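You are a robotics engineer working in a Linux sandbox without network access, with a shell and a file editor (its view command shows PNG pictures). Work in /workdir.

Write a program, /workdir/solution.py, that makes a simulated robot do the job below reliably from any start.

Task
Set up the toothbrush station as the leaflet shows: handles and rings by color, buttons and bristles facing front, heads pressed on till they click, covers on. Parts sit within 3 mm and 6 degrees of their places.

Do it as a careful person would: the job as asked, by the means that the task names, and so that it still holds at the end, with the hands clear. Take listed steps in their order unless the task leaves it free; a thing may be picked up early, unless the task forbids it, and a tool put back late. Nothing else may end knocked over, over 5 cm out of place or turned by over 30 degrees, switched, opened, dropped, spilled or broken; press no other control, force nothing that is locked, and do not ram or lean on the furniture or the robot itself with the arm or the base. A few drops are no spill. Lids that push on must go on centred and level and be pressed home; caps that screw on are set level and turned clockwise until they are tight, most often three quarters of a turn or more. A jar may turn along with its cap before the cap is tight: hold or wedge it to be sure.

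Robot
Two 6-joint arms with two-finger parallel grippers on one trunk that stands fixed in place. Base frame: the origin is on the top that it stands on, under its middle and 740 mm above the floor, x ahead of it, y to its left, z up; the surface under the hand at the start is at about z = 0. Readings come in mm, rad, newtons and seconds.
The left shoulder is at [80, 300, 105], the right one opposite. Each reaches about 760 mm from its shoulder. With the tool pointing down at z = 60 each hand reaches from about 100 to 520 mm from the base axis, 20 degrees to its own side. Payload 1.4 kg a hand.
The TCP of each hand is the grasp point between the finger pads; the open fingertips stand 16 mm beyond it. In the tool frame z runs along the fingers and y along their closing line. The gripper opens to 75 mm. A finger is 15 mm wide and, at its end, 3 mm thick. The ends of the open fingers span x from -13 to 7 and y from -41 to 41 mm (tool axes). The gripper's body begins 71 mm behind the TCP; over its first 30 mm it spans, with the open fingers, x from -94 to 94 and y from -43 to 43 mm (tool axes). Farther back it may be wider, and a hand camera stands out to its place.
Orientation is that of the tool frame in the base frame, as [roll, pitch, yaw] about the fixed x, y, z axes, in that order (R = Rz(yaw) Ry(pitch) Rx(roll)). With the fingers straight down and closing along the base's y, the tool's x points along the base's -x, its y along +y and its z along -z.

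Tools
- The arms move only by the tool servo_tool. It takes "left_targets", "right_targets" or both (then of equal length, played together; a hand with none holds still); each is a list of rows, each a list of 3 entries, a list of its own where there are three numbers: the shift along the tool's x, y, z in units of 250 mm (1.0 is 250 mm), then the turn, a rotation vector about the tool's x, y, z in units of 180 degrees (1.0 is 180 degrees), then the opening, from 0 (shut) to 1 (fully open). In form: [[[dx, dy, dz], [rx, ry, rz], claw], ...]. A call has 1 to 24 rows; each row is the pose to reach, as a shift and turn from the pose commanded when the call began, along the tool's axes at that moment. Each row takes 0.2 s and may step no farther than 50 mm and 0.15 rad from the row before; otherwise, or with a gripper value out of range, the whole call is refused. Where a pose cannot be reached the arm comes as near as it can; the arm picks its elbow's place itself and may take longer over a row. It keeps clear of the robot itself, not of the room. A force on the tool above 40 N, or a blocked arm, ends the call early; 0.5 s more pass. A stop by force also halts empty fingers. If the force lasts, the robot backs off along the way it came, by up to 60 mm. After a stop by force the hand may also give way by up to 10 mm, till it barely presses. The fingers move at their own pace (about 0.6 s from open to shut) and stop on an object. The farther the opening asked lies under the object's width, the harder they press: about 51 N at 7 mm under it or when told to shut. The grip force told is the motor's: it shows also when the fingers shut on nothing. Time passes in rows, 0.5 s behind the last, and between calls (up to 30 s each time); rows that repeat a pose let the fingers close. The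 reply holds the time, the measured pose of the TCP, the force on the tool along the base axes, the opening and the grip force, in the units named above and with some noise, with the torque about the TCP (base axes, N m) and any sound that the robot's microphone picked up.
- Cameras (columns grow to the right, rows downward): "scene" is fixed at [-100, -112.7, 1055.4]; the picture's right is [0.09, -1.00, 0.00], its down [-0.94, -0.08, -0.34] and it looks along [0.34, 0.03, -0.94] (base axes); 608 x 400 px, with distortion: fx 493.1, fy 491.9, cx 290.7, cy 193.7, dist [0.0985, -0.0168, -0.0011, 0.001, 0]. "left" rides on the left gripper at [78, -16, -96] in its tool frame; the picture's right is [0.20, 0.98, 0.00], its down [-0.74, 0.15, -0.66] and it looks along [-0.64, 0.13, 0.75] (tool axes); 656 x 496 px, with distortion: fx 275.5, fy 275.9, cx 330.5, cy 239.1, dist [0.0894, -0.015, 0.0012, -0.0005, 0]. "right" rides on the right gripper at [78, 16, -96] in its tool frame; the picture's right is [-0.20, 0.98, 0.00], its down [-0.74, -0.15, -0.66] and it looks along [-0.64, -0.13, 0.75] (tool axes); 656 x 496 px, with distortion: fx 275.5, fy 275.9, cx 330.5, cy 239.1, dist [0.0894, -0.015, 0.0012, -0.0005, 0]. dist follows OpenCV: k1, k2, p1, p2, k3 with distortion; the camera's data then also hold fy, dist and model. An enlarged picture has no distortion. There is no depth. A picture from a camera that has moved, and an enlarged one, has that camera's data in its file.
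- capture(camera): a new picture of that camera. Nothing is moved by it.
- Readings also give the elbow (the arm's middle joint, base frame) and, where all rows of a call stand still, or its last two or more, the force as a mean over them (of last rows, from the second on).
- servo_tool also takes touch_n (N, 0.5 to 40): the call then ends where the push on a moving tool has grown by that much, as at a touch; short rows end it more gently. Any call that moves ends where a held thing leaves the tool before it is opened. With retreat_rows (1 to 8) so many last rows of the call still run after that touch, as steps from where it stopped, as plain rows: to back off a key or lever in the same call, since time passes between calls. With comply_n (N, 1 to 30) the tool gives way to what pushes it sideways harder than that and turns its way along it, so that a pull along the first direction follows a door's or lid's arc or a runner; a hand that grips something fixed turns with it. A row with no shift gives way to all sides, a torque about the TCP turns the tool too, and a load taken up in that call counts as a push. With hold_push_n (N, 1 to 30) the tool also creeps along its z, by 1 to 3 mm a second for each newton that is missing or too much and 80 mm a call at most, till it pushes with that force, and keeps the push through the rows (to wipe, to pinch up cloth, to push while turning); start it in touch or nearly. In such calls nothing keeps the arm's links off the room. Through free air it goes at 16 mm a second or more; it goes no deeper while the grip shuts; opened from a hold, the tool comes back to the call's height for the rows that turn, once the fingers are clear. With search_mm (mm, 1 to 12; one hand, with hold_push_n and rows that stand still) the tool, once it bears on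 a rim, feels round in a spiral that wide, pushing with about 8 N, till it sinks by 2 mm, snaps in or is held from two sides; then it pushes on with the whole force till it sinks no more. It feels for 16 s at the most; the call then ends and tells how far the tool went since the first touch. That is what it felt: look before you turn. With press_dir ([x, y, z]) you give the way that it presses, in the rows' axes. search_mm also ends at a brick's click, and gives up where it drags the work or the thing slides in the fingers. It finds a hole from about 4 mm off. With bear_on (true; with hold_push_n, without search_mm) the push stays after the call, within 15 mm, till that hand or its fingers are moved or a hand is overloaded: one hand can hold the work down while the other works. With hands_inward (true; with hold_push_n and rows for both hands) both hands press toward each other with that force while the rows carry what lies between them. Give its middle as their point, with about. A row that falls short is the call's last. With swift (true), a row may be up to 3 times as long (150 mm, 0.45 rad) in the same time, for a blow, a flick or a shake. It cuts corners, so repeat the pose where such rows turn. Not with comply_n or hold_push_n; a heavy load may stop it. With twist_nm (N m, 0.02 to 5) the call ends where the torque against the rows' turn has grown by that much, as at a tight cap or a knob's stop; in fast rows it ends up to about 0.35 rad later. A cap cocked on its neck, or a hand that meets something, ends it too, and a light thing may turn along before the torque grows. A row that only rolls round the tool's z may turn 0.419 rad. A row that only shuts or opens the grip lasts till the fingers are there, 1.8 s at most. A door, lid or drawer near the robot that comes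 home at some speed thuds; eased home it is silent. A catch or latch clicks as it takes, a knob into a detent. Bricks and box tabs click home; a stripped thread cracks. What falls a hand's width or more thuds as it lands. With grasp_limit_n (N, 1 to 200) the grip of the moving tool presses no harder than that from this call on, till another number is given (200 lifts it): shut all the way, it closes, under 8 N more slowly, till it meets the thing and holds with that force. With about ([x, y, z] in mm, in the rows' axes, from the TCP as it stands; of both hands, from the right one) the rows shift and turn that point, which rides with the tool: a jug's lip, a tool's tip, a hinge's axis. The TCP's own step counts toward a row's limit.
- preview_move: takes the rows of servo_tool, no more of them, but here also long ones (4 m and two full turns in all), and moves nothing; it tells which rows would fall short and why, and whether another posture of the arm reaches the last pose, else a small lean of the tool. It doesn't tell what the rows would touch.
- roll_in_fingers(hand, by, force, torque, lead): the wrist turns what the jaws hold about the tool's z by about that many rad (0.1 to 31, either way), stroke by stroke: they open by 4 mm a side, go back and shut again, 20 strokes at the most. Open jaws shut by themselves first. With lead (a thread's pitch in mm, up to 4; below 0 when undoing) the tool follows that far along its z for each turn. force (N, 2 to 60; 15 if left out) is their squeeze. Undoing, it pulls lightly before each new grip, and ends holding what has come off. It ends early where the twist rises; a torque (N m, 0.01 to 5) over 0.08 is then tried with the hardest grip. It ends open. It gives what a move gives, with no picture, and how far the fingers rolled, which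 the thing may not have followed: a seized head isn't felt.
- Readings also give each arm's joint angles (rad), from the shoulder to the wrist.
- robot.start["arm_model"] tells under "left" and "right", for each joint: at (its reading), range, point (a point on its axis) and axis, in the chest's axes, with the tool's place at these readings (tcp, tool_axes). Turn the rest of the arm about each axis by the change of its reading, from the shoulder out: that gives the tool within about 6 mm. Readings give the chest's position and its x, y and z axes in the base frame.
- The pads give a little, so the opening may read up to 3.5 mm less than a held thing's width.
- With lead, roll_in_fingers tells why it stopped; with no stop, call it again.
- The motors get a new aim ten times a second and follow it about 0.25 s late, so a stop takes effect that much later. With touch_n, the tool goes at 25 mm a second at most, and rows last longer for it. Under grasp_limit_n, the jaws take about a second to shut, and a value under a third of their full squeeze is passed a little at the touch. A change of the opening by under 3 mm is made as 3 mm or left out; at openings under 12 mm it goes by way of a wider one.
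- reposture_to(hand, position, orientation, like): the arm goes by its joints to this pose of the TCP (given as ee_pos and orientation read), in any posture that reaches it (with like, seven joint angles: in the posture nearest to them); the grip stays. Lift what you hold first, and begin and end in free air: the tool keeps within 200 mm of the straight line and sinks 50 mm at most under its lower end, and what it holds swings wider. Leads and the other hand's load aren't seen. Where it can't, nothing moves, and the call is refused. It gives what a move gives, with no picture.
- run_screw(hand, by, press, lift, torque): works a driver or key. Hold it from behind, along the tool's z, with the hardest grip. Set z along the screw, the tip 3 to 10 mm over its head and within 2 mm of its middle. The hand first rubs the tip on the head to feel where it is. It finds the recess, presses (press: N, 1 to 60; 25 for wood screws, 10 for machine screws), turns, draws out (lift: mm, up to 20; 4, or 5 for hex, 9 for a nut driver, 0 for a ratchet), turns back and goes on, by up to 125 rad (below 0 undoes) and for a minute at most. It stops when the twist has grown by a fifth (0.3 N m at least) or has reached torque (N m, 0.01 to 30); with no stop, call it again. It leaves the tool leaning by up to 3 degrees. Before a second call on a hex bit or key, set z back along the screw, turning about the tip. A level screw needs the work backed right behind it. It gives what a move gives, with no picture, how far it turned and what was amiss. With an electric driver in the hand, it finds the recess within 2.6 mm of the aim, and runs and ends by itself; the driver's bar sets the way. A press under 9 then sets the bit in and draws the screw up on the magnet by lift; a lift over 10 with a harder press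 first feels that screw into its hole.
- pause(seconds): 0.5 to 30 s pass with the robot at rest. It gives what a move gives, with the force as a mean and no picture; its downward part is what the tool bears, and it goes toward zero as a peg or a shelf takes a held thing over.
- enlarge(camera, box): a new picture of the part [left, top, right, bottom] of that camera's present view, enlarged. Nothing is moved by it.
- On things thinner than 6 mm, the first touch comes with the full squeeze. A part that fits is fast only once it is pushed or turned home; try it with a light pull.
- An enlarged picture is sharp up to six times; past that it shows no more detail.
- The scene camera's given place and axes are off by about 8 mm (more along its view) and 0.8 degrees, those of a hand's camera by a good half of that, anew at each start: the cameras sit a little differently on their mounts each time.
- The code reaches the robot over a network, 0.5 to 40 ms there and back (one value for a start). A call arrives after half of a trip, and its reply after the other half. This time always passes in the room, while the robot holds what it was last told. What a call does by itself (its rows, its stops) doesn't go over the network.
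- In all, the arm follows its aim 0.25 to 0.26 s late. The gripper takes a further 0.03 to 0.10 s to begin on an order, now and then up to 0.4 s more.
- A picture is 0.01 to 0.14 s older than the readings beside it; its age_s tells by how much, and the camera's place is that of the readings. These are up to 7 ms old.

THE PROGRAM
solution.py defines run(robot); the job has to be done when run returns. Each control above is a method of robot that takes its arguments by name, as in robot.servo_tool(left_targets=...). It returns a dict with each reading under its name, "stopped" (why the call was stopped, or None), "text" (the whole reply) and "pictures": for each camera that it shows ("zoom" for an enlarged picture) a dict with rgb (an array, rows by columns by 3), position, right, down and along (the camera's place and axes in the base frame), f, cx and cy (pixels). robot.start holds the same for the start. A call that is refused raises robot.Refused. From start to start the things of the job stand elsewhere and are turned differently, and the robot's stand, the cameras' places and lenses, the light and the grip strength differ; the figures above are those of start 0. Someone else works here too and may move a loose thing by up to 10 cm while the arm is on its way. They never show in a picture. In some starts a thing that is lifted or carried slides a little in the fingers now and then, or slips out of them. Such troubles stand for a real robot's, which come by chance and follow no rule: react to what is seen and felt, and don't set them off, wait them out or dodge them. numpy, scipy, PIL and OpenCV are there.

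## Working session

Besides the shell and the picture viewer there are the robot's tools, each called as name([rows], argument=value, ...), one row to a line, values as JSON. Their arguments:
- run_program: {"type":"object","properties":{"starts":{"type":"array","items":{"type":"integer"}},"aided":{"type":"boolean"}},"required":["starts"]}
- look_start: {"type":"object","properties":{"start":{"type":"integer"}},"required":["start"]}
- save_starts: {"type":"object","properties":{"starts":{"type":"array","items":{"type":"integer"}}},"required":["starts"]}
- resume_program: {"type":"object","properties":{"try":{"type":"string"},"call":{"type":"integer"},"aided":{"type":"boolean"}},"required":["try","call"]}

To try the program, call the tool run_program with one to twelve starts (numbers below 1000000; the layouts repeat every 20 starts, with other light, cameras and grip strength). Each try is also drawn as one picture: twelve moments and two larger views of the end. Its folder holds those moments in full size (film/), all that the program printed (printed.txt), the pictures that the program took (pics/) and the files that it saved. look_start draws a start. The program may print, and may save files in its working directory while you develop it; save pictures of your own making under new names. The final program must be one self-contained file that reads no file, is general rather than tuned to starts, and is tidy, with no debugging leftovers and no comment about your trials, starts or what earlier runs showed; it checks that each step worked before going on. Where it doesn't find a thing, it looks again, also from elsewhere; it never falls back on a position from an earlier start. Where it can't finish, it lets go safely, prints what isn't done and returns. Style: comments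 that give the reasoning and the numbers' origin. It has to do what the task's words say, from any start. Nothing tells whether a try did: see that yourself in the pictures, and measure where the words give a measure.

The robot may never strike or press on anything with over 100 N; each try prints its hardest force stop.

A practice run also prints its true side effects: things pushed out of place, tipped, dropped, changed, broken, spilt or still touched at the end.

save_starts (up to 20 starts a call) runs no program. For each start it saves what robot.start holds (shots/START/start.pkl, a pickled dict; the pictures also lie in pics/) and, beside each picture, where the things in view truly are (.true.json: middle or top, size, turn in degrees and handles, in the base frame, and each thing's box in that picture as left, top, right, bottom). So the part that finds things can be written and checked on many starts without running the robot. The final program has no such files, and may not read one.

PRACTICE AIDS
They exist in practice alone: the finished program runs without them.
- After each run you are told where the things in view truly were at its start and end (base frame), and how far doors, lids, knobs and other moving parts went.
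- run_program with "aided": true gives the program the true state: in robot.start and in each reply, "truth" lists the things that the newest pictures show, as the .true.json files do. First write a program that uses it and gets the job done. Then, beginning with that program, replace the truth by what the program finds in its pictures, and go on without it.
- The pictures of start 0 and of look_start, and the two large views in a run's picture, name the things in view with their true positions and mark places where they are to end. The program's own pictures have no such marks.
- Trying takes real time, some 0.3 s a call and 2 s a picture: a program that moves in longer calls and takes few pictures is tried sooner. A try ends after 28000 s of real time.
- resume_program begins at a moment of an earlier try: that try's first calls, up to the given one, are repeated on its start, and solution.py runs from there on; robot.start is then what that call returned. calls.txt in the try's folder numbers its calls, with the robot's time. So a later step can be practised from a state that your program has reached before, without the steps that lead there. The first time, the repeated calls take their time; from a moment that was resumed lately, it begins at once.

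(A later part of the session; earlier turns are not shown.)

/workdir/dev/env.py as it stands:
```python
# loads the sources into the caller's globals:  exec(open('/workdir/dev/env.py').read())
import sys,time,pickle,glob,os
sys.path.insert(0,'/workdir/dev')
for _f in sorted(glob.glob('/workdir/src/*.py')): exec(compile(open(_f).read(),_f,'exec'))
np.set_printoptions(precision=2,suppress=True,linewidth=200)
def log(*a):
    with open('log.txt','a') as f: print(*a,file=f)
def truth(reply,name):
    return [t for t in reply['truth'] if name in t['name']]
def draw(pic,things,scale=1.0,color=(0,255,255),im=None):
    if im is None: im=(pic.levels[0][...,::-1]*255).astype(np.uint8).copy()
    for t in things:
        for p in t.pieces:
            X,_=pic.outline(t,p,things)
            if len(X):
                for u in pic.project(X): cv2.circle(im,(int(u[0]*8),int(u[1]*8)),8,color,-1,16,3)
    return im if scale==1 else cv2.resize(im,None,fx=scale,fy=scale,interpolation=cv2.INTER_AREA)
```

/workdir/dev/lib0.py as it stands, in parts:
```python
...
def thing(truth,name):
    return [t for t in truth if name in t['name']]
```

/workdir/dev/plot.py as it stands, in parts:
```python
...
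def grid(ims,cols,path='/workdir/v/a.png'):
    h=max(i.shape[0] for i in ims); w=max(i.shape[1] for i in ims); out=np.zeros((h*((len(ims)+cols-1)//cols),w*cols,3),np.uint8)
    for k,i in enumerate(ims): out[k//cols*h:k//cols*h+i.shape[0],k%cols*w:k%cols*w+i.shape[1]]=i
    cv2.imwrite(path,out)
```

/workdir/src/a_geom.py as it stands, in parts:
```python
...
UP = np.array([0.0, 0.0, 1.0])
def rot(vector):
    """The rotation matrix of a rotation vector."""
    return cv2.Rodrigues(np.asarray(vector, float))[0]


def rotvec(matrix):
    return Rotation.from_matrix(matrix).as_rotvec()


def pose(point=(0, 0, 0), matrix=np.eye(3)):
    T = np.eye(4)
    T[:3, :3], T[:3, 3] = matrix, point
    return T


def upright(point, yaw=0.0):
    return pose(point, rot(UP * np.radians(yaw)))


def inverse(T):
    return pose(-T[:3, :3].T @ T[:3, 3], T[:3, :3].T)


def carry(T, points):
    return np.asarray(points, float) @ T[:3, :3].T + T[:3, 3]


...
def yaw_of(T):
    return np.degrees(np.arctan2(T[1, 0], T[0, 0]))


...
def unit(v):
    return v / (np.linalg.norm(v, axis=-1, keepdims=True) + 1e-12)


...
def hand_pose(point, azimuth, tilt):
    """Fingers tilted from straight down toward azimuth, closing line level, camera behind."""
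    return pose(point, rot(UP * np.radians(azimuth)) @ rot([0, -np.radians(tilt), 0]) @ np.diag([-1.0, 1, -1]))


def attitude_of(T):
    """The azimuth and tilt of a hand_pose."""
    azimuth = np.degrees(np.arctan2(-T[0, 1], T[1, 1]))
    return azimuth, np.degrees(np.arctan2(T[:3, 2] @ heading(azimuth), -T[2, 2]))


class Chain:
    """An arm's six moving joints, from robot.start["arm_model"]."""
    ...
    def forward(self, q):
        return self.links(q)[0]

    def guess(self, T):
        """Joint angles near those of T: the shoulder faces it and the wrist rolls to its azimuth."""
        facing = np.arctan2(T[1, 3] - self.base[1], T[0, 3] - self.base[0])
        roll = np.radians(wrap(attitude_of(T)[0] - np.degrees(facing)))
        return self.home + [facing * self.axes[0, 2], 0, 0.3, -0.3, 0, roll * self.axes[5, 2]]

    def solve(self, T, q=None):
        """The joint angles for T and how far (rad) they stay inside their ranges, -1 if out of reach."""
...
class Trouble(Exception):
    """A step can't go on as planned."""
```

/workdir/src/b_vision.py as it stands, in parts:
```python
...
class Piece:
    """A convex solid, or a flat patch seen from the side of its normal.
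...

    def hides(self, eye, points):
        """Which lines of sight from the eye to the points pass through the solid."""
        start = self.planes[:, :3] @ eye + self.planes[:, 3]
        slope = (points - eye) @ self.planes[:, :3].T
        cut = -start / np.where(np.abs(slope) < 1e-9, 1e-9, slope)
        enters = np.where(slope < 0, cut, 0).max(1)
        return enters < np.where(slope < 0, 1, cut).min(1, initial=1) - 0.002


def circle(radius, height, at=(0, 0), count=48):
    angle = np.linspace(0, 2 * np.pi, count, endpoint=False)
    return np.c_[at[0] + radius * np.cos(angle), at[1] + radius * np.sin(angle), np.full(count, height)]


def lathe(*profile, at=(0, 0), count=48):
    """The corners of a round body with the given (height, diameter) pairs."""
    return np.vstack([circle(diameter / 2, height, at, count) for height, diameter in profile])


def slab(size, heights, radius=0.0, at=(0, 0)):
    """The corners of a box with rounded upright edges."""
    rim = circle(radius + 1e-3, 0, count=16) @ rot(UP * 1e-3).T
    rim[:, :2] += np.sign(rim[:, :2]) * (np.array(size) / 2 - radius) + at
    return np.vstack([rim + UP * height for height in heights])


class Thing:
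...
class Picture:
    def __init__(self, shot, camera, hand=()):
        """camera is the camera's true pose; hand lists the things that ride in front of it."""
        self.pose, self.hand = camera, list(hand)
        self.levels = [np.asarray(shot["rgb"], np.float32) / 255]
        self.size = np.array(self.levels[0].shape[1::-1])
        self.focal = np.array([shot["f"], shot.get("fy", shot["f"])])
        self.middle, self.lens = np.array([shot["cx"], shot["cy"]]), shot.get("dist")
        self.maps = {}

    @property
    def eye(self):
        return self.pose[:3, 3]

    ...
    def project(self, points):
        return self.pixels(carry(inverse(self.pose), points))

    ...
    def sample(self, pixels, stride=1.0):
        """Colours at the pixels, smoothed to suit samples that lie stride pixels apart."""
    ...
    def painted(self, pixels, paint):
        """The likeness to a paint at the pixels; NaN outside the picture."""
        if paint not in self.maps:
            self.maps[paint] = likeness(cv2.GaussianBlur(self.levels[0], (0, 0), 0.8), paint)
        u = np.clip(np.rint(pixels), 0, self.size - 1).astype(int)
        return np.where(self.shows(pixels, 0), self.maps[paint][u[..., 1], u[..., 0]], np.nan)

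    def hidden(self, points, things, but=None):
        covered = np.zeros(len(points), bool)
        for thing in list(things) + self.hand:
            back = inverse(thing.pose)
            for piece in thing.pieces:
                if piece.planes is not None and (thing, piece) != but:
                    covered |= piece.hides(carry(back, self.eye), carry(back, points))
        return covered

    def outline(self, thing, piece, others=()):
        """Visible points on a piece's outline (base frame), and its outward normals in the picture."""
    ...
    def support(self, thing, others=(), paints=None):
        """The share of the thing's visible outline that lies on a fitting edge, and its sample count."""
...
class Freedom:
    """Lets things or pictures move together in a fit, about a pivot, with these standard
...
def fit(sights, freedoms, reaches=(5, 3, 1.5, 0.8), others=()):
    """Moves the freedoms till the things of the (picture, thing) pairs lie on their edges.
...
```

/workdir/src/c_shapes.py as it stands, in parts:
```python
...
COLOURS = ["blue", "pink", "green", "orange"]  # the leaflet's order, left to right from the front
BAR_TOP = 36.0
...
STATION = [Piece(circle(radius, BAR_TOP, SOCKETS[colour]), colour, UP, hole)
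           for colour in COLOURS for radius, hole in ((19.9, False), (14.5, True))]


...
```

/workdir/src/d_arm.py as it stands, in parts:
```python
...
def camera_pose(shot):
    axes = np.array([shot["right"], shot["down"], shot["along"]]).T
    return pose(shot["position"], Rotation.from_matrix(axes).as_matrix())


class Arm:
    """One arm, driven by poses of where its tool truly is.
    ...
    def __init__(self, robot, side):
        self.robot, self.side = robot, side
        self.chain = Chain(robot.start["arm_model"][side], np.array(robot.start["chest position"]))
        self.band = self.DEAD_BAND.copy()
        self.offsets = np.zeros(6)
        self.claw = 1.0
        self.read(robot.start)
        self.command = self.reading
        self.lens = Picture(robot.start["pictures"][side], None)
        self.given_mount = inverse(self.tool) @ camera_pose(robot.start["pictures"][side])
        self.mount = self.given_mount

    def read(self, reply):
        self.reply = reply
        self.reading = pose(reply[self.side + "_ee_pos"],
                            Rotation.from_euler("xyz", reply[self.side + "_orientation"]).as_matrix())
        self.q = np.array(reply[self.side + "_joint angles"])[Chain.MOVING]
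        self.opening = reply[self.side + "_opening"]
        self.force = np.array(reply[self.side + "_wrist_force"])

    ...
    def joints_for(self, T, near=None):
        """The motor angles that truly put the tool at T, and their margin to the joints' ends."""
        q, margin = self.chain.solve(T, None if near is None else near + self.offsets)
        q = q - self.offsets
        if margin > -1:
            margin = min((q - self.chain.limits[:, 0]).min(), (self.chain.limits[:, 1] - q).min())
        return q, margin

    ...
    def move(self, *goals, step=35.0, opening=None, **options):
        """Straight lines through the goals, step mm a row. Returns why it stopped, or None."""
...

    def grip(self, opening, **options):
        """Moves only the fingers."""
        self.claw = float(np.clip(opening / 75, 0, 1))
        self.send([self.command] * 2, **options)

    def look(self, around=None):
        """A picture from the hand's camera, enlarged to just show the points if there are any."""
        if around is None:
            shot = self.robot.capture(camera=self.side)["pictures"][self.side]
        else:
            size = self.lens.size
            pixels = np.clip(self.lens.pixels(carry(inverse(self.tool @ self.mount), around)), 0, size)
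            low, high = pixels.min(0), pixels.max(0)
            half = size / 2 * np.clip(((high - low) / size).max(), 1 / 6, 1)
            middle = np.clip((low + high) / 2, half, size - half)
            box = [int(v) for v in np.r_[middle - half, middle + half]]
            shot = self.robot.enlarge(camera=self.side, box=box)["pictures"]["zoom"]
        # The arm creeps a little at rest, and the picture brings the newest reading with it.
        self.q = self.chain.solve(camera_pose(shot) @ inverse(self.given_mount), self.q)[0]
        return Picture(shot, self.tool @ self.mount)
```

View /workdir/v/a.png

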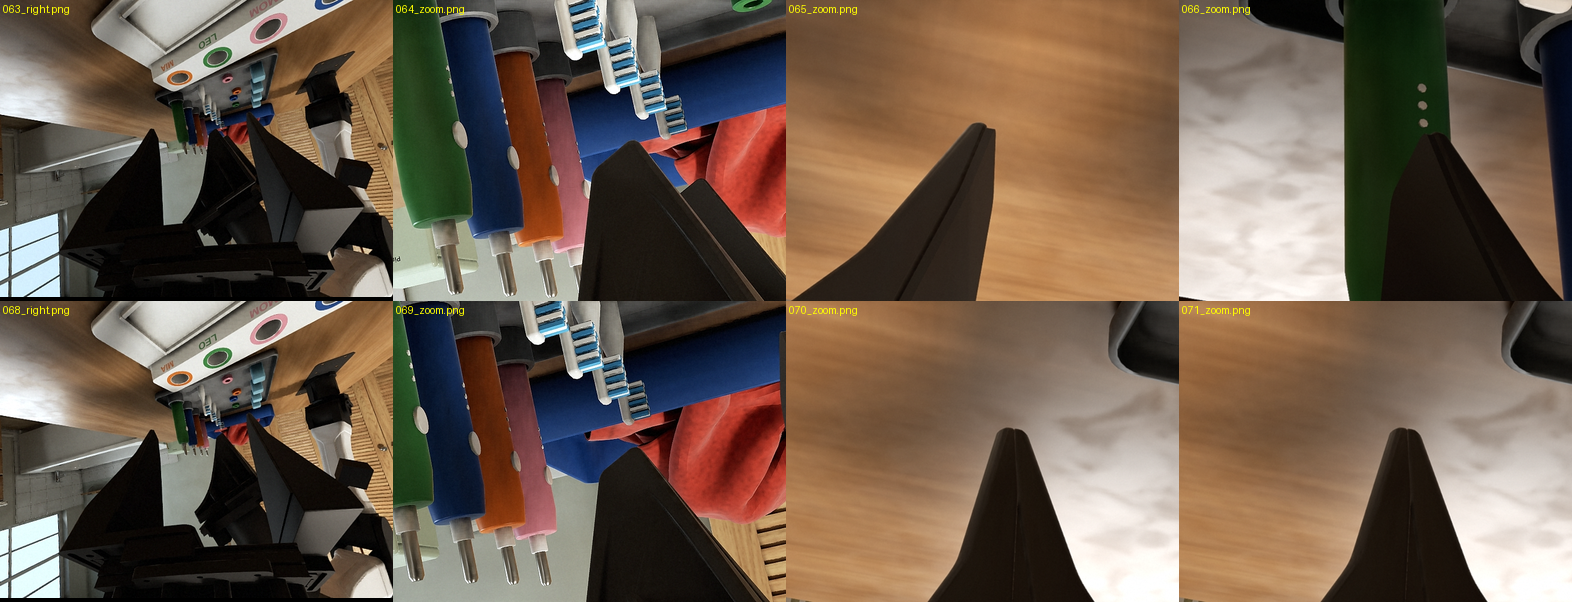

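View /workdir/runs/010_start14/film.png

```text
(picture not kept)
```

```bash
cd /workdir
cat > dev/t.py <<'EOF'
exec(open('/workdir/dev/env.py').read())
import json
def load(run,n):
    f=glob.glob(f'/workdir/runs/{run}*/pics/{n:03d}_*.png')[0]; d=json.load(open(f[:-3]+'json')); d['rgb']=cv2.imread(f)[...,::-1]; return d
d=load('010',69); p=Picture(d,camera_pose(d)); T=hand_pose([300,10,150],0,25)
xs,zs=np.meshgrid(np.arange(-45,25,.1),np.arange(-25,35,.1))
im=p.sample(p.project(carry(T,np.stack([xs,0*xs,zs],-1))))
im=(np.sqrt(im)[...,::-1]*255).astype(np.uint8).copy()
for k in range(0,701,50): cv2.line(im,(k,0),(k,600),(0,255,255),1); cv2.putText(im,str(k//10-45),(k+2,12),0,.4,(0,255,255))
for k in range(0,601,50): cv2.line(im,(0,k),(700,k),(0,255,255),1); cv2.putText(im,str(k//10-25),(2,k+12),0,.4,(0,255,255))
d=load('010',68); p=Picture(d,camera_pose(d))
xs,zs=np.meshgrid(np.arange(-140,140,.4),np.arange(-200,40,.4))
im2=(np.sqrt(p.sample(p.project(carry(T,np.stack([xs,0*xs,zs],-1)))))[...,::-1]*255).astype(np.uint8).copy()
for k in range(0,701,50): cv2.line(im2,(k,0),(k,600),(0,255,255),1); cv2.putText(im2,str(int(k*.4-140)),(k+2,12),0,.4,(0,255,255))
for k in range(0,601,50): cv2.line(im2,(0,k),(700,k),(0,255,255),1); cv2.putText(im2,str(int(k*.4-200)),(2,k+12),0,.4,(0,255,255))
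cv2.imwrite('v/a.png',np.hstack([im,im2]))
EOF
python dev/t.py
```

```text
(no output)
```

View /workdir/v/a.png

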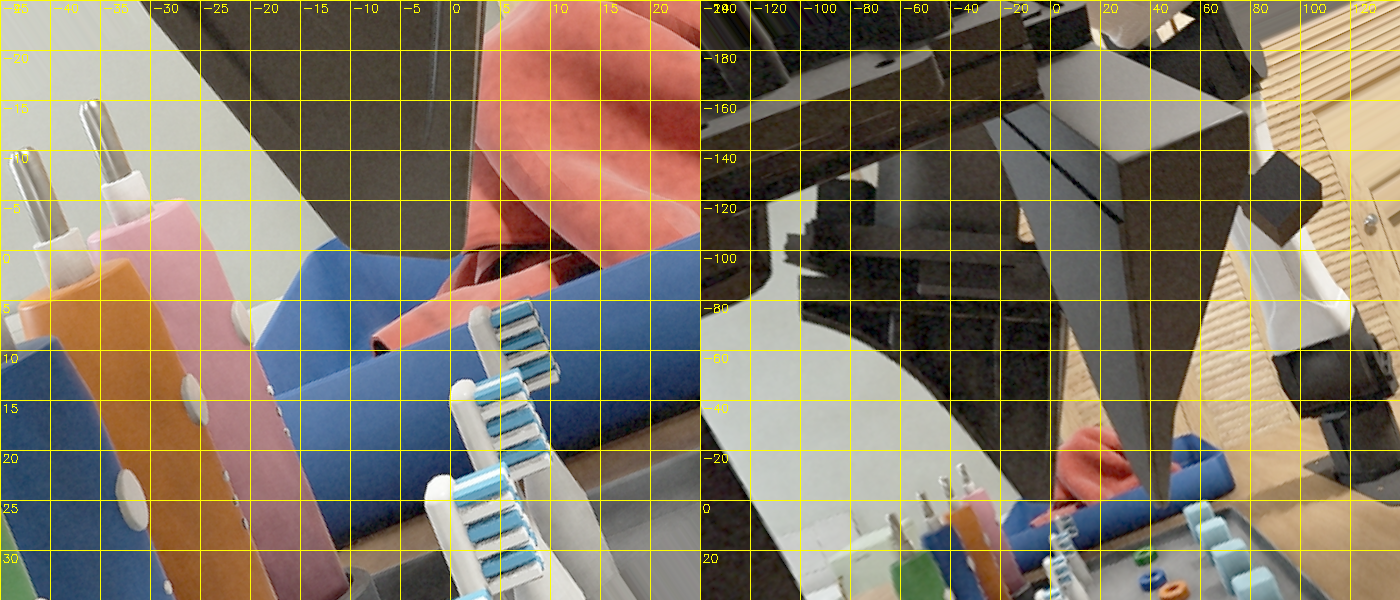

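```bash
cd /workdir && cat >> src/c_shapes.py <<'EOF'


def finger_section(z, far, thick, side):
    return [[x, side * y, z] for x in (far, 7.0) for y in (0.0, thick)]


# A finger in the tool's frame, shut: a slim tip whose outline is traced, and the wedge behind it.
FINGERS = {side: [Piece(finger_section(16, -5, 2.6, side) + finger_section(-10, -24, 7.0, side), "black"),
                  Piece(finger_section(-10, -24, 7.0, side) + finger_section(-71, -70, 28, side))]
           for side in (-1, 1)}


def fingers_at(tool, opening):
    return [Thing(FINGERS[side], tool @ pose([0, side * opening / 2, 0])) for side in (-1, 1)]
EOF
cat > dev/t.py <<'EOF'
exec(open('/workdir/dev/env.py').read())
from plot import grid
ims=[];out=[]
for s in range(20):
  st=pickle.load(open(f'shots/{s}/start.pkl','rb'))
  for side in ('left','right'):
    d=st['pictures'][side]; T=pose(st[side+'_ee_pos'],Rotation.from_euler('xyz',st[side+'_orientation']).as_matrix())
    M=inverse(T)@camera_pose(d); p=Picture(d,M); F=fingers_at(np.eye(4),75)
    fr=Freedom(p,5,0.3); t=time.time()
    sd=fit([(p,f) for f in F],[fr],(12,8,4,2,1,1))
    out.append(fr.moved[:3]); sup=[p.support(f)[0] for f in F]
    if s<3: print(s,side,M[:3,3],fr.moved[:3],np.degrees(fr.moved[3:]),sd[0],np.round(sup,2),round(time.time()-t,2))
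    if s in(0,1,7):
        u=p.project([[7,0,16]])[0].astype(int); big=Picture(d,p.pose); k=2.5
        im=cv2.resize(np.asarray(d['rgb'])[...,::-1],None,fx=k,fy=k,interpolation=cv2.INTER_CUBIC)
        for f in F:
            X,_=p.outline(f,f.pieces[0])
            for v in (p.project(X)+.5)*k-.5: cv2.circle(im,(int(v[0]*8),int(v[1]*8)),8,(0,255,255),-1,16,3)
        ims.append(im[int((u[1]-30)*k):int((u[1]+70)*k),int((u[0]-130)*k):int((u[0]+130)*k)])
out=np.array(out); print(out[::2].mean(0),out[1::2].mean(0),out.std(0),np.median(out,0))
grid(ims,2)
EOF
python dev/t.py
```

```text
0 left [ 77.46 -16.15 -97.32] [0.49 3.89 8.86] [-0.02  0.06 -0.02] [0.54 0.7  0.76 0.27 0.29 0.28] [0.96 1.  ] 0.02
0 right [ 78.3   16.34 -96.85] [-3.12 -3.57  4.92] [ 0.04  0.01 -0.  ] [0.54 0.71 0.82 0.27 0.29 0.28] [0.96 1.  ] 0.02
1 left [ 77.61 -16.72 -97.24] [0.96 1.35 4.33] [ 0.02  0.04 -0.02] [0.58 0.73 0.98 0.28 0.3  0.28] [1. 1.] 0.02
1 right [ 78.14  15.94 -96.71] [-12.88   0.12  16.39] [-0.    0.01 -0.05] [0.49 0.65 0.87 0.28 0.29 0.29] [0.96 0.93] 0.02
2 left [ 77.98 -16.88 -97.29] [ 4.74 -0.34  3.35] [-0.02  0.05  0.01] [0.6  0.74 0.88 0.28 0.29 0.28] [1. 1.] 0.02
2 right [ 78.08  16.29 -96.8 ] [ 0.99 -1.5  -1.88] [-0.03 -0.01  0.04] [0.6  0.75 0.86 0.27 0.29 0.28] [1. 1.] 0.02
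[0.7  1.1  2.67] [0.41 0.45 0.9 ] [4.44 2.83 5.38] [1.04 0.23 1.72]
```

View /workdir/v/a.png

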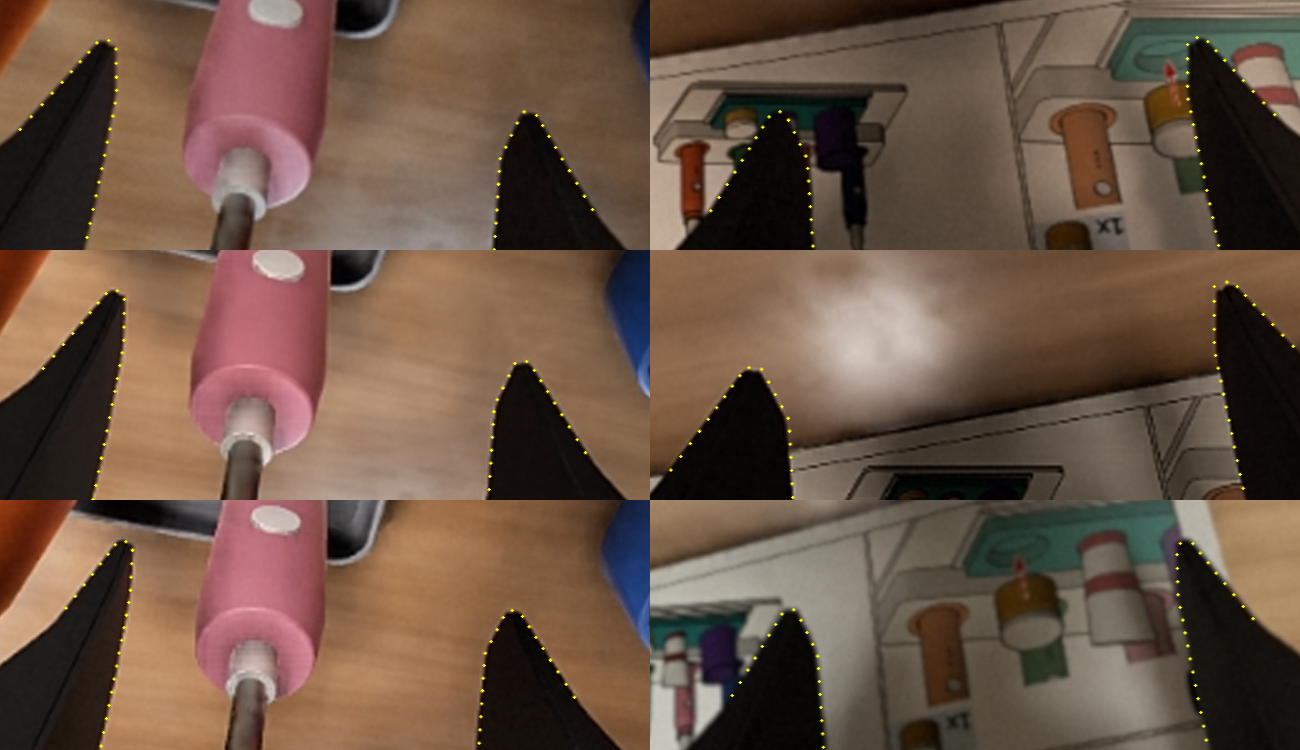

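```bash
cd /workdir
cat > dev/t.py <<'EOF'
exec(open('/workdir/dev/env.py').read())
from plot import grid
ims=[]
for s in range(20):
    st=pickle.load(open(f'shots/{s}/start.pkl','rb')); d=st['pictures']['scene']; p=Picture(d,camera_pose(d)); k=3.2
    ys,xs=np.meshgrid(np.arange(550,-730,-k),np.arange(650,-80,-k))
    im=(p.sample(p.project(np.stack([xs,ys,0*xs],-1)))[...,::-1]*255).astype(np.uint8).copy()
    for x in (0,200,400,500): cv2.line(im,(0,int((650-x)/k)),(400,int((650-x)/k)),(0,255,255),1)
    for y in (400,0,-200,-400,-600): cv2.line(im,(int((550-y)/k),0),(int((550-y)/k),300),(0,255,255),1)
    cv2.putText(im,str(s),(3,20),0,.7,(255,255,255),2); ims.append(im)
grid(ims,4)
EOF
python dev/t.py
```

```text
(no output)
```

View /workdir/v/a.png

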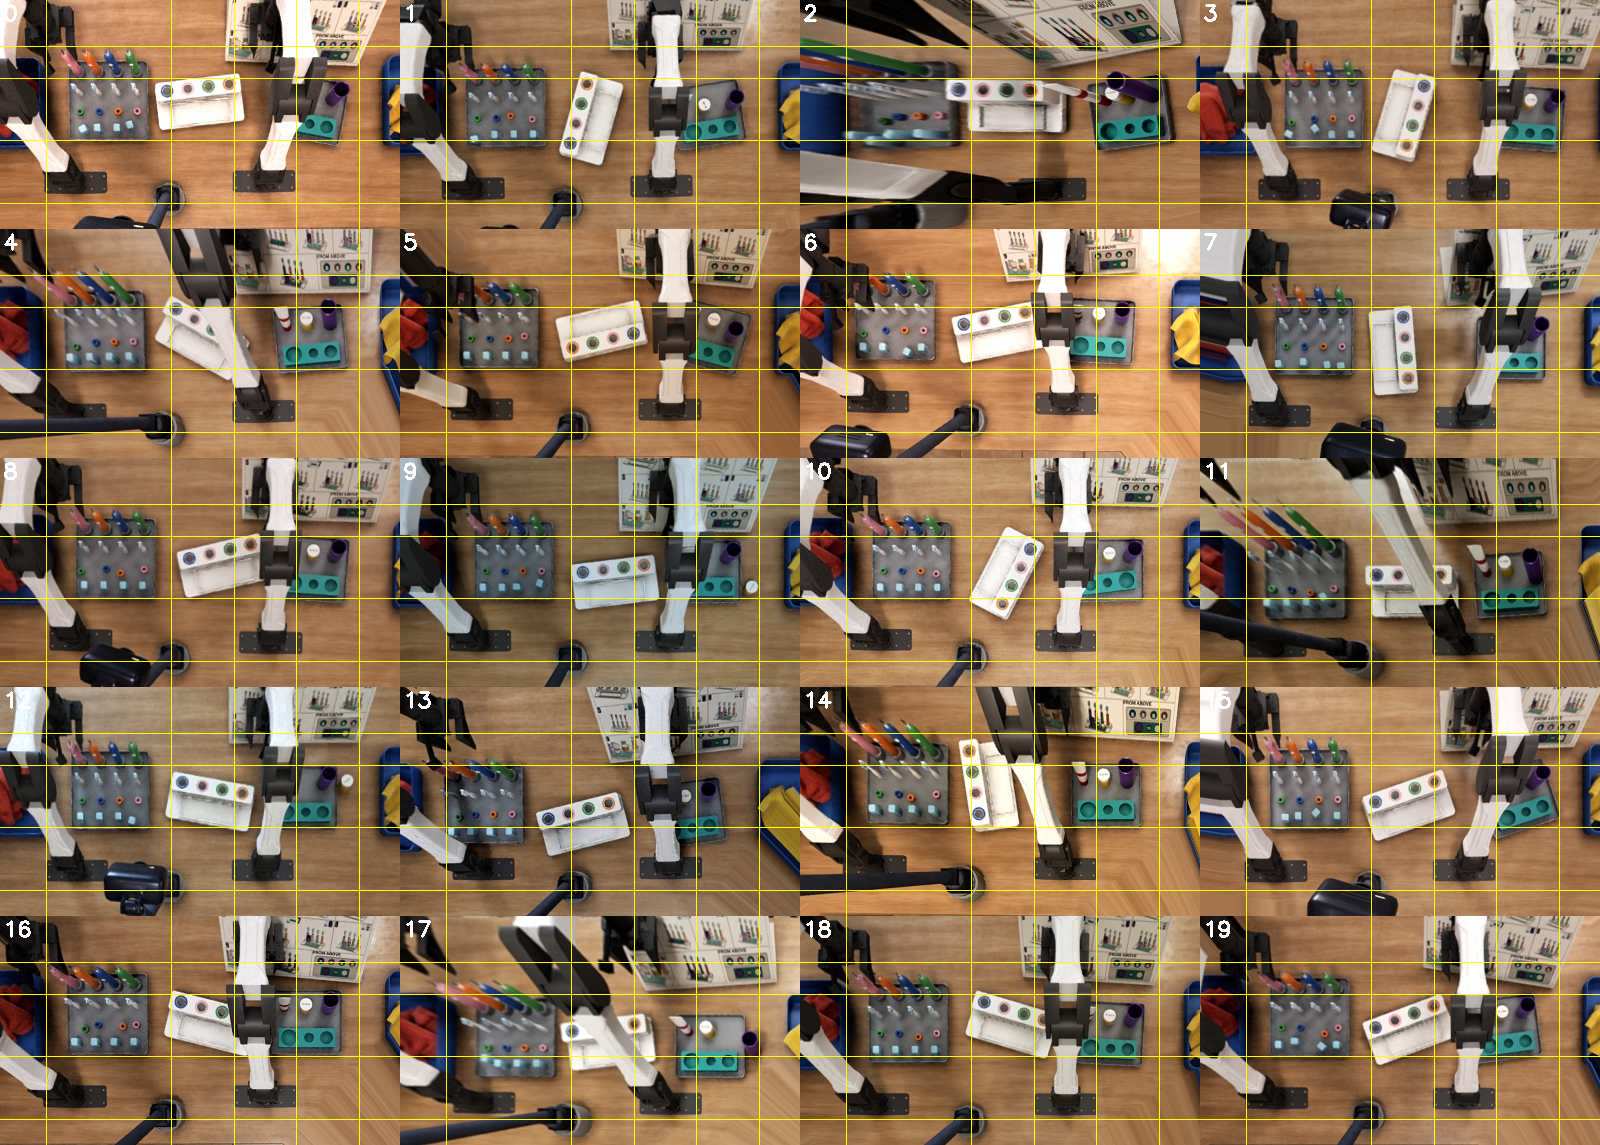

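```bash
cd /workdir
python - <<'EOF'
s=open('/workdir/src/b_vision.py').read()
s=s.replace('''    def hides(self, eye, points):''','''        self.middle = (self.corners.min(0) + self.corners.max(0)) / 2
        self.radius = np.linalg.norm(self.corners - self.middle, axis=1).max()

    def hides(self, eye, points):''').replace('''axis=0)

        self.middle''','''axis=0)
        self.middle''')
s=s.replace('''    def hidden(self, points, things, but=None):''','''    def spots(self, paint, diameter, heights, around, reach, hole=0.0):
        """Where an upright round thing of that paint and size may stand, as (score, place), best first.

        The paint has to fill the thing's outline and to be missing just outside it."""
        radius, pitch = diameter / 2, max(2.0, diameter / 14)
        steps = np.arange(-reach, reach + pitch, pitch)
        grid = np.stack(np.meshgrid(around[0] + steps, around[1] + steps, [0.0]), -1)[:, :, 0]
        away = unit((grid - self.eye) * [1, 1, 0])[..., None, :]
        levels = np.linspace(heights[0], heights[1], 7)[1:-1]
        inside = [[side * 0.6 * radius, 0, z] for side in (-1, 0, 1) for z in levels]
        outside = [[side * (radius + 3), 0, z] for side in (-1, 1) for z in levels]
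        outside += [[0, -radius - 4, heights[0]], [0, radius + 4, heights[1]]] * 2
        if hole:
            inside = circle((diameter + hole) / 4, heights[1], count=12)
            outside += [[0, 0, heights[1]]] * 4 * (heights[0] == heights[1])
        means = []
        for probe in map(np.array, (inside, outside)):
            points = grid[..., None, :] + probe[:, :1] * np.cross(away, UP) + probe[:, 1:2] * away + probe[:, 2:] * UP
            values = self.painted(self.project(points), paint)
            means.append(np.nansum(values, -1) / np.maximum(np.isfinite(values).sum(-1), 0.7 * len(probe)))
        score = cv2.GaussianBlur(means[0] * (1 - means[1]) ** 2, (0, 0), 0.8)
        width = int(diameter / pitch) | 1
        peaks = np.argwhere((score == cv2.dilate(score, np.ones((width, width)))) & (score > 0.2))
        found = []
        for i, j in sorted(peaks, key=lambda peak: -score[tuple(peak)]):
            if all(np.linalg.norm(grid[i, j] - place) > radius for _, place in found):
                found.append((score[i, j], grid[i, j]))
        return found

    def hidden(self, points, things, but=None):''')
open('/workdir/src/b_vision.py','w').write(s)

s=open('/workdir/src/c_shapes.py').read()
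s=s.replace("finger_section(-71, -70, 28, side)","finger_section(-66, -88, 28, side)")
s=s.replace('''for radius, hole in ((19.9, False), (14.5, True))]''','''for radius, hole in ((19.9, False), (14.5, True))]
STATION += [Piece(slab((260, 56), (0, BAR_TOP - 0.5), at=(0, 38))), Piece(slab((270, 140), (0, 14)))]''')
s+='''

# The rest of the hand: the fingers' rail, the motor, and the camera on its stalk.
PALM = [Piece(slab((112, 104), (-112, -68), at=(-44, 0))), Piece(lathe((-200, 76), (-112, 76), at=(-44, 0), count=12)),
        Piece(slab((70, 50), (-135, -105), at=(40, 0)))]
CAMERAS = {side: Piece(slab((36, 36), (-18, 18)) @ rot([0, 0.7, 0]) + [94, y, -106])
           for side, y in (("left", -19), ("right", 19))}
'''
open('/workdir/src/c_shapes.py','w').write(s)

s=open('/workdir/src/d_arm.py').read()
s=s.replace('''        self.q = np.array(reply[self.side + "_joint angles"])[Chain.MOVING]
''','''        # The joints read in steps of 1.5 mrad; the tool's position, good to 0.1 mm, refines them.
        q = np.array(reply[self.side + "_joint angles"])[Chain.MOVING]
        T, points, axes = self.chain.links(q)
        J = np.cross(axes, T[:3, 3] - points).T
        self.q = q + J.T @ np.linalg.solve(J @ J.T + 200 ** 2 * np.eye(3), self.reading[:3, 3] - T[:3, 3])
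''')
s=s.replace('''        return Picture(shot, self.tool @ self.mount)
''','''        return Picture(shot, self.tool @ self.mount, fingers_at(self.tool, self.opening))
''')
s=s.replace('''    def grip(self''','''    def settle(self, goal, within=0.6, tries=6, point=(0, 0, 0)):
        """Repeats a move till the readings put a point (tool frame) within so many mm of its goal."""
        for _ in range(tries):
            if np.linalg.norm((carry(goal, point) - carry(self.tool, point)) * [1, 1, 0.5]) < within:
                break
            self.move(goal, step=6)

    def grip(self''')
open('/workdir/src/d_arm.py','w').write(s)
EOF
cat > src/e_space.py <<'EOF'


# ----------------------------------------------------------------------------------------------
# Keeping clear
# ----------------------------------------------------------------------------------------------
def skin(pieces, spacing=13.0):
    """Points spread over the surfaces of convex pieces."""
    points = []
    for piece in pieces:
        if piece.planes is not None:
            for a, b, c in piece.corners[ConvexHull(piece.corners).simplices]:
                n = int(max(np.linalg.norm(edge) for edge in (b - a, c - a, c - b)) / spacing) + 1
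                points += [a + (i * (b - a) + j * (c - a)) / n for i in range(n + 1) for j in range(n + 1 - i)]
    # One point to a cell, the outermost.
    points = np.array(points)
    points = points[np.argsort(-np.linalg.norm(points - points.mean(0), axis=1))]
    return points[np.unique(np.floor(points / spacing), axis=0, return_index=True)[1]]


FINGER_SKIN = {side: np.vstack([skin(FINGERS[side][:1], 6), skin(FINGERS[side][1:])]) for side in (-1, 1)}
PALM_SKIN = {side: np.vstack([skin(PALM, 18), skin([CAMERAS[side]])]) for side in CAMERAS}


def beam(a, b, radius):
    """A piece that wraps a link from a to b."""
    ball = radius * np.vstack([np.eye(3), -np.eye(3), 0.58 * (2 * slab((1, 1), (-0.5, 0.5))[::4])]) * 1.1
    return Piece(np.vstack([a + ball, b + ball]))


class Space:
    """Measures how far an arm, with what it holds, stays from a set of things."""
    ENOUGH = 25.0  # mm: more than this isn't told apart

    def __init__(self, arm, things, held=None):
        """held is a thing whose pose is given in the tool's frame."""
        self.arm = arm
        self.solids = [(inverse(thing.pose), piece) for thing in things for piece in thing.pieces
                       if piece.planes is not None]
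        self.middles = np.array([carry(inverse(back), piece.middle) for back, piece in self.solids])
        self.radii = np.array([piece.radius for _, piece in self.solids])
        self.load = np.zeros((0, 3)) if held is None else carry(held.pose, skin(held.pieces, 9))

    def gap_to(self, points, radius=0.0):
        least = self.ENOUGH
        near = np.linalg.norm(points[:, None] - self.middles, axis=2) < self.radii + self.ENOUGH + radius
        for i in np.flatnonzero(near.any(0)):
            back, piece = self.solids[i]
            depth = carry(back, points[near[:, i]]) @ piece.planes[:, :3].T + piece.planes[:, 3]
            least = min(least, depth.max(1).min() - radius)
        return least

    def clearance(self, q, opening, tips=True):
        """The least gap (mm) at these motor angles. Without tips, the fingers' ends don't count."""
        tool, joints, _ = self.arm.chain.links(q + self.arm.offsets)
        local = np.vstack([FINGER_SKIN[side] + [0, side * opening / 2, 0] for side in (-1, 1)]
                          + [PALM_SKIN[self.arm.side]])
        points = carry(tool, np.vstack([local if tips else local[local[:, 2] < -12], self.load]))
        shoulder, elbow = joints[1], joints[2]
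        along = np.clip((points - shoulder) @ unit(elbow - shoulder), 0, np.linalg.norm(elbow - shoulder))
        own_arm = np.linalg.norm(points - shoulder - along[:, None] * unit(elbow - shoulder), axis=1).min() - 45
        links = np.vstack([np.linspace(elbow, joints[3], 6), joints[4:]])
        return min(self.gap_to(points), self.gap_to(links, 42), own_arm, points[:, 2].min())

    def along(self, waypoints, opening, floor=-np.inf):
        """The least gap on straight lines in joint space; gives up once it is under floor."""
        least = self.ENOUGH
        for a, b in zip(waypoints, waypoints[1:]):
            for q in np.linspace(a, b, int(np.abs(b - a).max() / 0.035) + 2):
                least = min(least, self.clearance(q, opening))
                if least < floor:
                    return least
        return least

    def comfortable(self, T):
        """Motor angles for T, and a mark from 0 (at a limit) to 1; negative if it is out of reach."""
        q, margin = self.arm.joints_for(T)
        # Commands lead by 0.03 rad, and with the elbow under 0.6 rad from straight the arm jitters.
        return q, min(1.0, (margin - 0.05) / 0.15, (q[2] - 0.6) / 0.3)

    def ways_out(self, q):
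        """Motor angles with the hand higher than at q, leaning or drawn in where it has to be."""
        T = self.arm.chain.forward(q + self.arm.offsets)
        azimuth, tilt = attitude_of(T)
        inward = unit((self.arm.chain.base - T[:3, 3]) * [1, 1, 0])
        ways = []
        for lift in (45, 100, 160, 220):
            for pull, lean in ((0, 0), (0, 12), (40, 0), (40, 12), (80, 12), (80, 25), (130, 25)):
                point = T[:3, 3] + lift * UP + pull * inward
                q, mark = self.comfortable(hand_pose(point, azimuth, min(tilt + lean, 50)))
                if mark > 0 and point[2] < 340:
                    ways.append(q)
                    break
        return ways

    def route(self, goal, opening):
        """Waypoints from where the arm stands to the motor angles goal: the shortest of a few ways
        over the top that keeps 15 mm clear, or else the clearest."""
        start = self.arm.q
        wanted = min(15.0, self.clearance(start, opening) - 1, self.clearance(goal, opening) - 1)
        outs, ins = self.ways_out(start), self.ways_out(goal)
        routes = [[start] + outs[:i] + ins[:j][::-1] + [goal]
                  for i in range(len(outs) + 1) for j in range(len(ins) + 1)]
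        routes.sort(key=lambda way: np.abs(np.diff(way, axis=0)[:, :4]).sum())
        best, most = None, min(3.0, wanted - 3)
        for way in routes:
            least = self.along(way, opening, most)
            if least > most:
                best, most = way, least
                if least >= wanted:
                    break
        if best is None:
            raise Trouble("the %s arm finds no clear way" % self.arm.side)
        return best
EOF
cat > src/f_calibrate.py <<'EOF'


# ----------------------------------------------------------------------------------------------
# Calibration. The station's four printed rings are the target.
# ----------------------------------------------------------------------------------------------
def find_station(picture):
    """The station's pose, from at least three of its rings in one picture, or None."""
    spots = {colour: picture.spots(PAINT_OF[colour], 40, (BAR_TOP, BAR_TOP), (260, -110), 270, 29)[:3]
             for colour in COLOURS}
    guesses = []
    for i, j in itertools.combinations(range(4), 2):
        for (_, a), (_, b) in itertools.product(spots[COLOURS[i]], spots[COLOURS[j]]):
            pitch = (b - a) / (j - i)
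            score = sum(max([s for s, place in spots[colour] if np.linalg.norm(place - a - (k - i) * pitch) < 9],
                            default=0) for k, colour in enumerate(COLOURS))
            if 50 < np.linalg.norm(pitch) < 80:
                guesses.append((score + 0.01 * (j - i), a + (1.5 - i) * pitch + BAR_TOP * UP, pitch))
    for _, middle, pitch in sorted(guesses, key=lambda guess: -guess[0])[:3]:
        # A wrong pitch tells that the camera is higher or lower than it was thought to be.
        middle = picture.eye + (middle - picture.eye) * 64 / np.linalg.norm(pitch)
        station = Thing(STATION, upright(middle, np.degrees(np.arctan2(pitch[1], pitch[0]))) @ pose(-ROW_MIDDLE))
        fit([(picture, station)], [Freedom(station, 15, 4, middle)], (7, 5, 3, 2, 1, 1))
        if sum(picture.support(station, paints=[colour])[0] > 0.7 for colour in COLOURS) >= 3:
            return station.pose
    return None


def fit_mount(arm, pictures):
    """Finds where the camera sits on the hand from the open fingers in its pictures."""
    fingers = fingers_at(np.eye(4), 75.0)
    views = [copy.copy(picture) for picture in pictures]
    for view in views:
        view.pose, view.hand = arm.given_mount, []
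    fit([(view, finger) for view in views for finger in fingers], [Freedom(views, 8, 0.2)], (12, 8, 4, 2, 1, 1))
    if max(min(view.support(finger)[0] for finger in fingers) for view in views) < 0.7:
        raise Trouble("the %s camera doesn't show its fingers" % arm.side)
    arm.mount = arm.finger_mount = views[0].pose


def fit_offsets(arms, sightings):
    """Finds the encoder offsets that make all sightings of the station agree.

    A sighting is (arm, motor angles, the station's pose seen from the camera, the number of the
    place at which the station stood). Returns the station's pose at the last place."""
    places = sorted({place for *_, place in sightings})
    first = {place: arm.chain.forward(q + arm.offsets) @ arm.mount @ seen for arm, q, seen, place in sightings}
    # Offsets are 1 to 3 degrees. The fingers fix the camera but for a small turn about their tips.
    spread = np.r_[np.radians([2.5] * 6 + [0.6] * 3), [0.5] * 3]

    def unpack(x):
        for arm, part in zip(arms, x[:24].reshape(2, 12) * spread):
            arm.offsets = part[:6]
            arm.mount = pose(FINGERTIP + part[9:], rot(part[6:9])) @ pose(-FINGERTIP) @ arm.finger_mount
        return {place: upright([first[place][0, 3] + dx, first[place][1, 3] + dy, 0], yaw_of(first[place]) + turn)
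                for place, (dx, dy, turn) in zip(places, x[24:].reshape(-1, 3))}

    def misfit(x):
        stations, misses = unpack(x), [x[:24]]
        for arm, q, seen, place in sightings:
            T = arm.chain.forward(q + arm.offsets) @ arm.mount @ seen
            # Play in the gears leaves about 1.5 mm and 0.5 degrees unexplained.
            misses += [(carry(T, ROW_MIDDLE) - carry(stations[place], ROW_MIDDLE)) / 1.5,
                       np.degrees(cv2.Rodrigues(T[:3, :3] @ stations[place][:3, :3].T)[0].ravel()) / 0.5]
        return np.concatenate(misses)

    start = np.r_[np.concatenate([np.r_[arm.offsets / spread[:6], np.zeros(6)] for arm in arms]),
                  np.zeros(3 * len(places))]
    result = least_squares(misfit, start, loss="soft_l1", f_scale=2.0, max_nfev=15)
    return unpack(result.x)[places[-1]], result.fun[24:].reshape(-1, 6)
EOF
sed -i 's/PAINT_OF\[colour\]/colour/' src/f_calibrate.py
sed -i '1i import copy\nimport itertools\n' src/a_geom.py
cat >> src/c_shapes.py <<'EOF'
FINGERTIP = np.array([7.0, 0.0, 16.0])  # the corner that is lowest when the hand leans forward
ROW_MIDDLE = np.array([0.0, 38.0, BAR_TOP])
EOF
sed -i 's/^        self.mount = self.given_mount/        self.mount = self.finger_mount = self.given_mount/' src/d_arm.py
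cat > dev/t.py <<'EOF'
exec(open('/workdir/dev/env.py').read())
print([len(v) for v in FINGER_SKIN.values()],[len(v) for v in PALM_SKIN.values()])
class Rb: pass
for s in (14,3,4):
    start,data=pickle.load(open(f'runs/006_start{s}/data.pkl','rb')); rb=Rb(); rb.start=start
    L=Arm(rb,'left'); R=Arm(rb,'right'); sight=[]; pics=[]; t=time.time(); n=0
    for rd,d,_ in data[1:]:
        L.read(rd); p=Picture(d,L.tool@L.mount,fingers_at(L.tool,75)); pics.append(p); T=find_station(p); n+=1
        if T is not None: sight.append((L,L.q,inverse(p.pose)@T,0))
    print(s,len(sight),n,(time.time()-t)/n)
    fit_mount(L,pics[:5]); print('mount',(L.mount@inverse(L.given_mount)@pose(L.given_mount[:3,3]))[:3,3]-L.given_mount[:3,3])
    for sub in (sight[::6],sight):
        L.offsets=np.zeros(6); t=time.time(); S,r=fit_offsets([L,R],sub)
        e=np.array([np.r_[carry(T,ROW_MIDDLE)-carry(S,ROW_MIDDLE),np.degrees(rotvec(T[:3,:3]@S[:3,:3].T))] for T in [L.chain.forward(q+L.offsets)@L.mount@seen for _,q,seen,_ in sight]])
        print(len(sub),np.degrees(L.offsets),'rms',np.sqrt((e**2).mean(0)),S[:2,3],round(yaw_of(S),1),start['truth'][0]['centre'],start['truth'][0]['yaw'],round(time.time()-t,2))
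EOF
python dev/t.py
```

```text
[154, 108] [302, 302]
14 31 36 0.9289927416377597
mount [-5.46 -2.34  7.11]
6 [-0.16 -0.87  1.24 -0.62  0.78  2.15] rms [2.87 3.06 2.   0.74 0.38 1.18] [312.99 -68.44] 9.4 [312.0, -68.0, 18.0] 9.0 0.19
31 [0. 0. 0. 0. 0. 0.] rms [5.27 4.74 3.41 0.85 0.63 1.86] [308.16 -72.94] 8.5 [312.0, -68.0, 18.0] 9.0 0.14
3 24 36 0.8443553381496005
mount [ 5.26 -0.88 -9.31]
4 [-0.    0.9  -1.73 -1.89 -0.37 -0.23] rms [1.04 1.97 1.12 0.53 0.36 0.41] [302.   -68.43] 164.7 [292.0, -64.0, 18.0] 164.0 0.22
24 [0. 0. 0. 0. 0. 0.] rms [3.12 4.35 5.63 1.72 1.56 0.61] [289.38 -48.28] 165.5 [292.0, -64.0, 18.0] 164.0 0.12
4 6 36 0.7926236589749655
mount [ 2.7   1.51 -5.06]
1 [-0.    0.03 -0.22 -1.23  2.51 -1.8 ] rms [6.02 6.57 1.51 0.65 1.13 1.02] [ 298.27 -110.96] -118.8 [282.0, -116.0, 18.0] -120.0 0.09
6 [0. 0. 0. 0. 0. 0.] rms [9.64 6.52 4.4  0.78 3.03 0.71] [ 269.71 -102.63] -118.4 [282.0, -116.0, 18.0] -120.0 0.03
```

```bash
cd /workdir && python - <<'EOF'
s=open('/workdir/src/f_calibrate.py').read()
a=s.index("    start = np.r_[np.conc"); b=s.index("    return unpack(result.x)")
s=s[:a]+'    result = least_squares(misfit, np.zeros(24 + 3 * len(places)), loss="soft_l1", f_scale=2.0, max_nfev=30)\n'+s[b:]
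open('/workdir/src/f_calibrate.py','w').write(s)
EOF
cat > dev/t2.py <<'EOF'
exec(open('/workdir/dev/env.py').read())
from plot import grid
class Rb: pass
ims=[]
for s in (4,3):
    start,data=pickle.load(open(f'runs/006_start{s}/data.pkl','rb')); rb=Rb(); rb.start=start
    L=Arm(rb,'left'); k=0
    for rd,d,_ in data[1::2]:
        L.read(rd); p=Picture(d,L.tool@L.mount,fingers_at(L.tool,75)); T=find_station(p)
        if T is None and k<4:
            k+=1; ims.append(draw(p,[],0.5))
            print(s,[[(round(float(a),2),*b[:2].round().astype(int).tolist()) for a,b in p.spots(c,40,(36,36),(260,-110),270,29)[:2]] for c in COLOURS])
grid(ims,4)
EOF
python dev/t2.py
```

```text
4 [[], [(0.39, 327, -103), (0.25, 307, -320)], [(0.22, 301, -160)], []]
4 [[(0.32, 361, 160)], [(0.25, 247, 97), (0.24, 324, -94)], [(0.39, 439, 137), (0.29, 421, 106)], []]
4 [[(0.29, 464, 160), (0.24, 381, 143)], [(0.31, 293, -303)], [(0.38, 436, 106), (0.3, 504, 109)], []]
4 [[], [(0.34, 304, -286)], [(0.37, 436, 97), (0.32, 510, 86)], []]
3 [[], [(0.31, 310, -100)], [(0.3, 250, -89)], []]
3 [[(0.26, 370, -106)], [(0.35, 310, -91), (0.22, 330, -297)], [(0.28, 250, -77)], [(0.21, 404, -274), (0.21, 433, -283)]]
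3 [[], [(0.23, 301, -269)], [(0.5, 453, 123), (0.41, 453, 97)], []]
3 [[(0.33, 393, 160), (0.27, 439, 160)], [], [(0.34, 467, 117), (0.3, 501, 117)], []]
```

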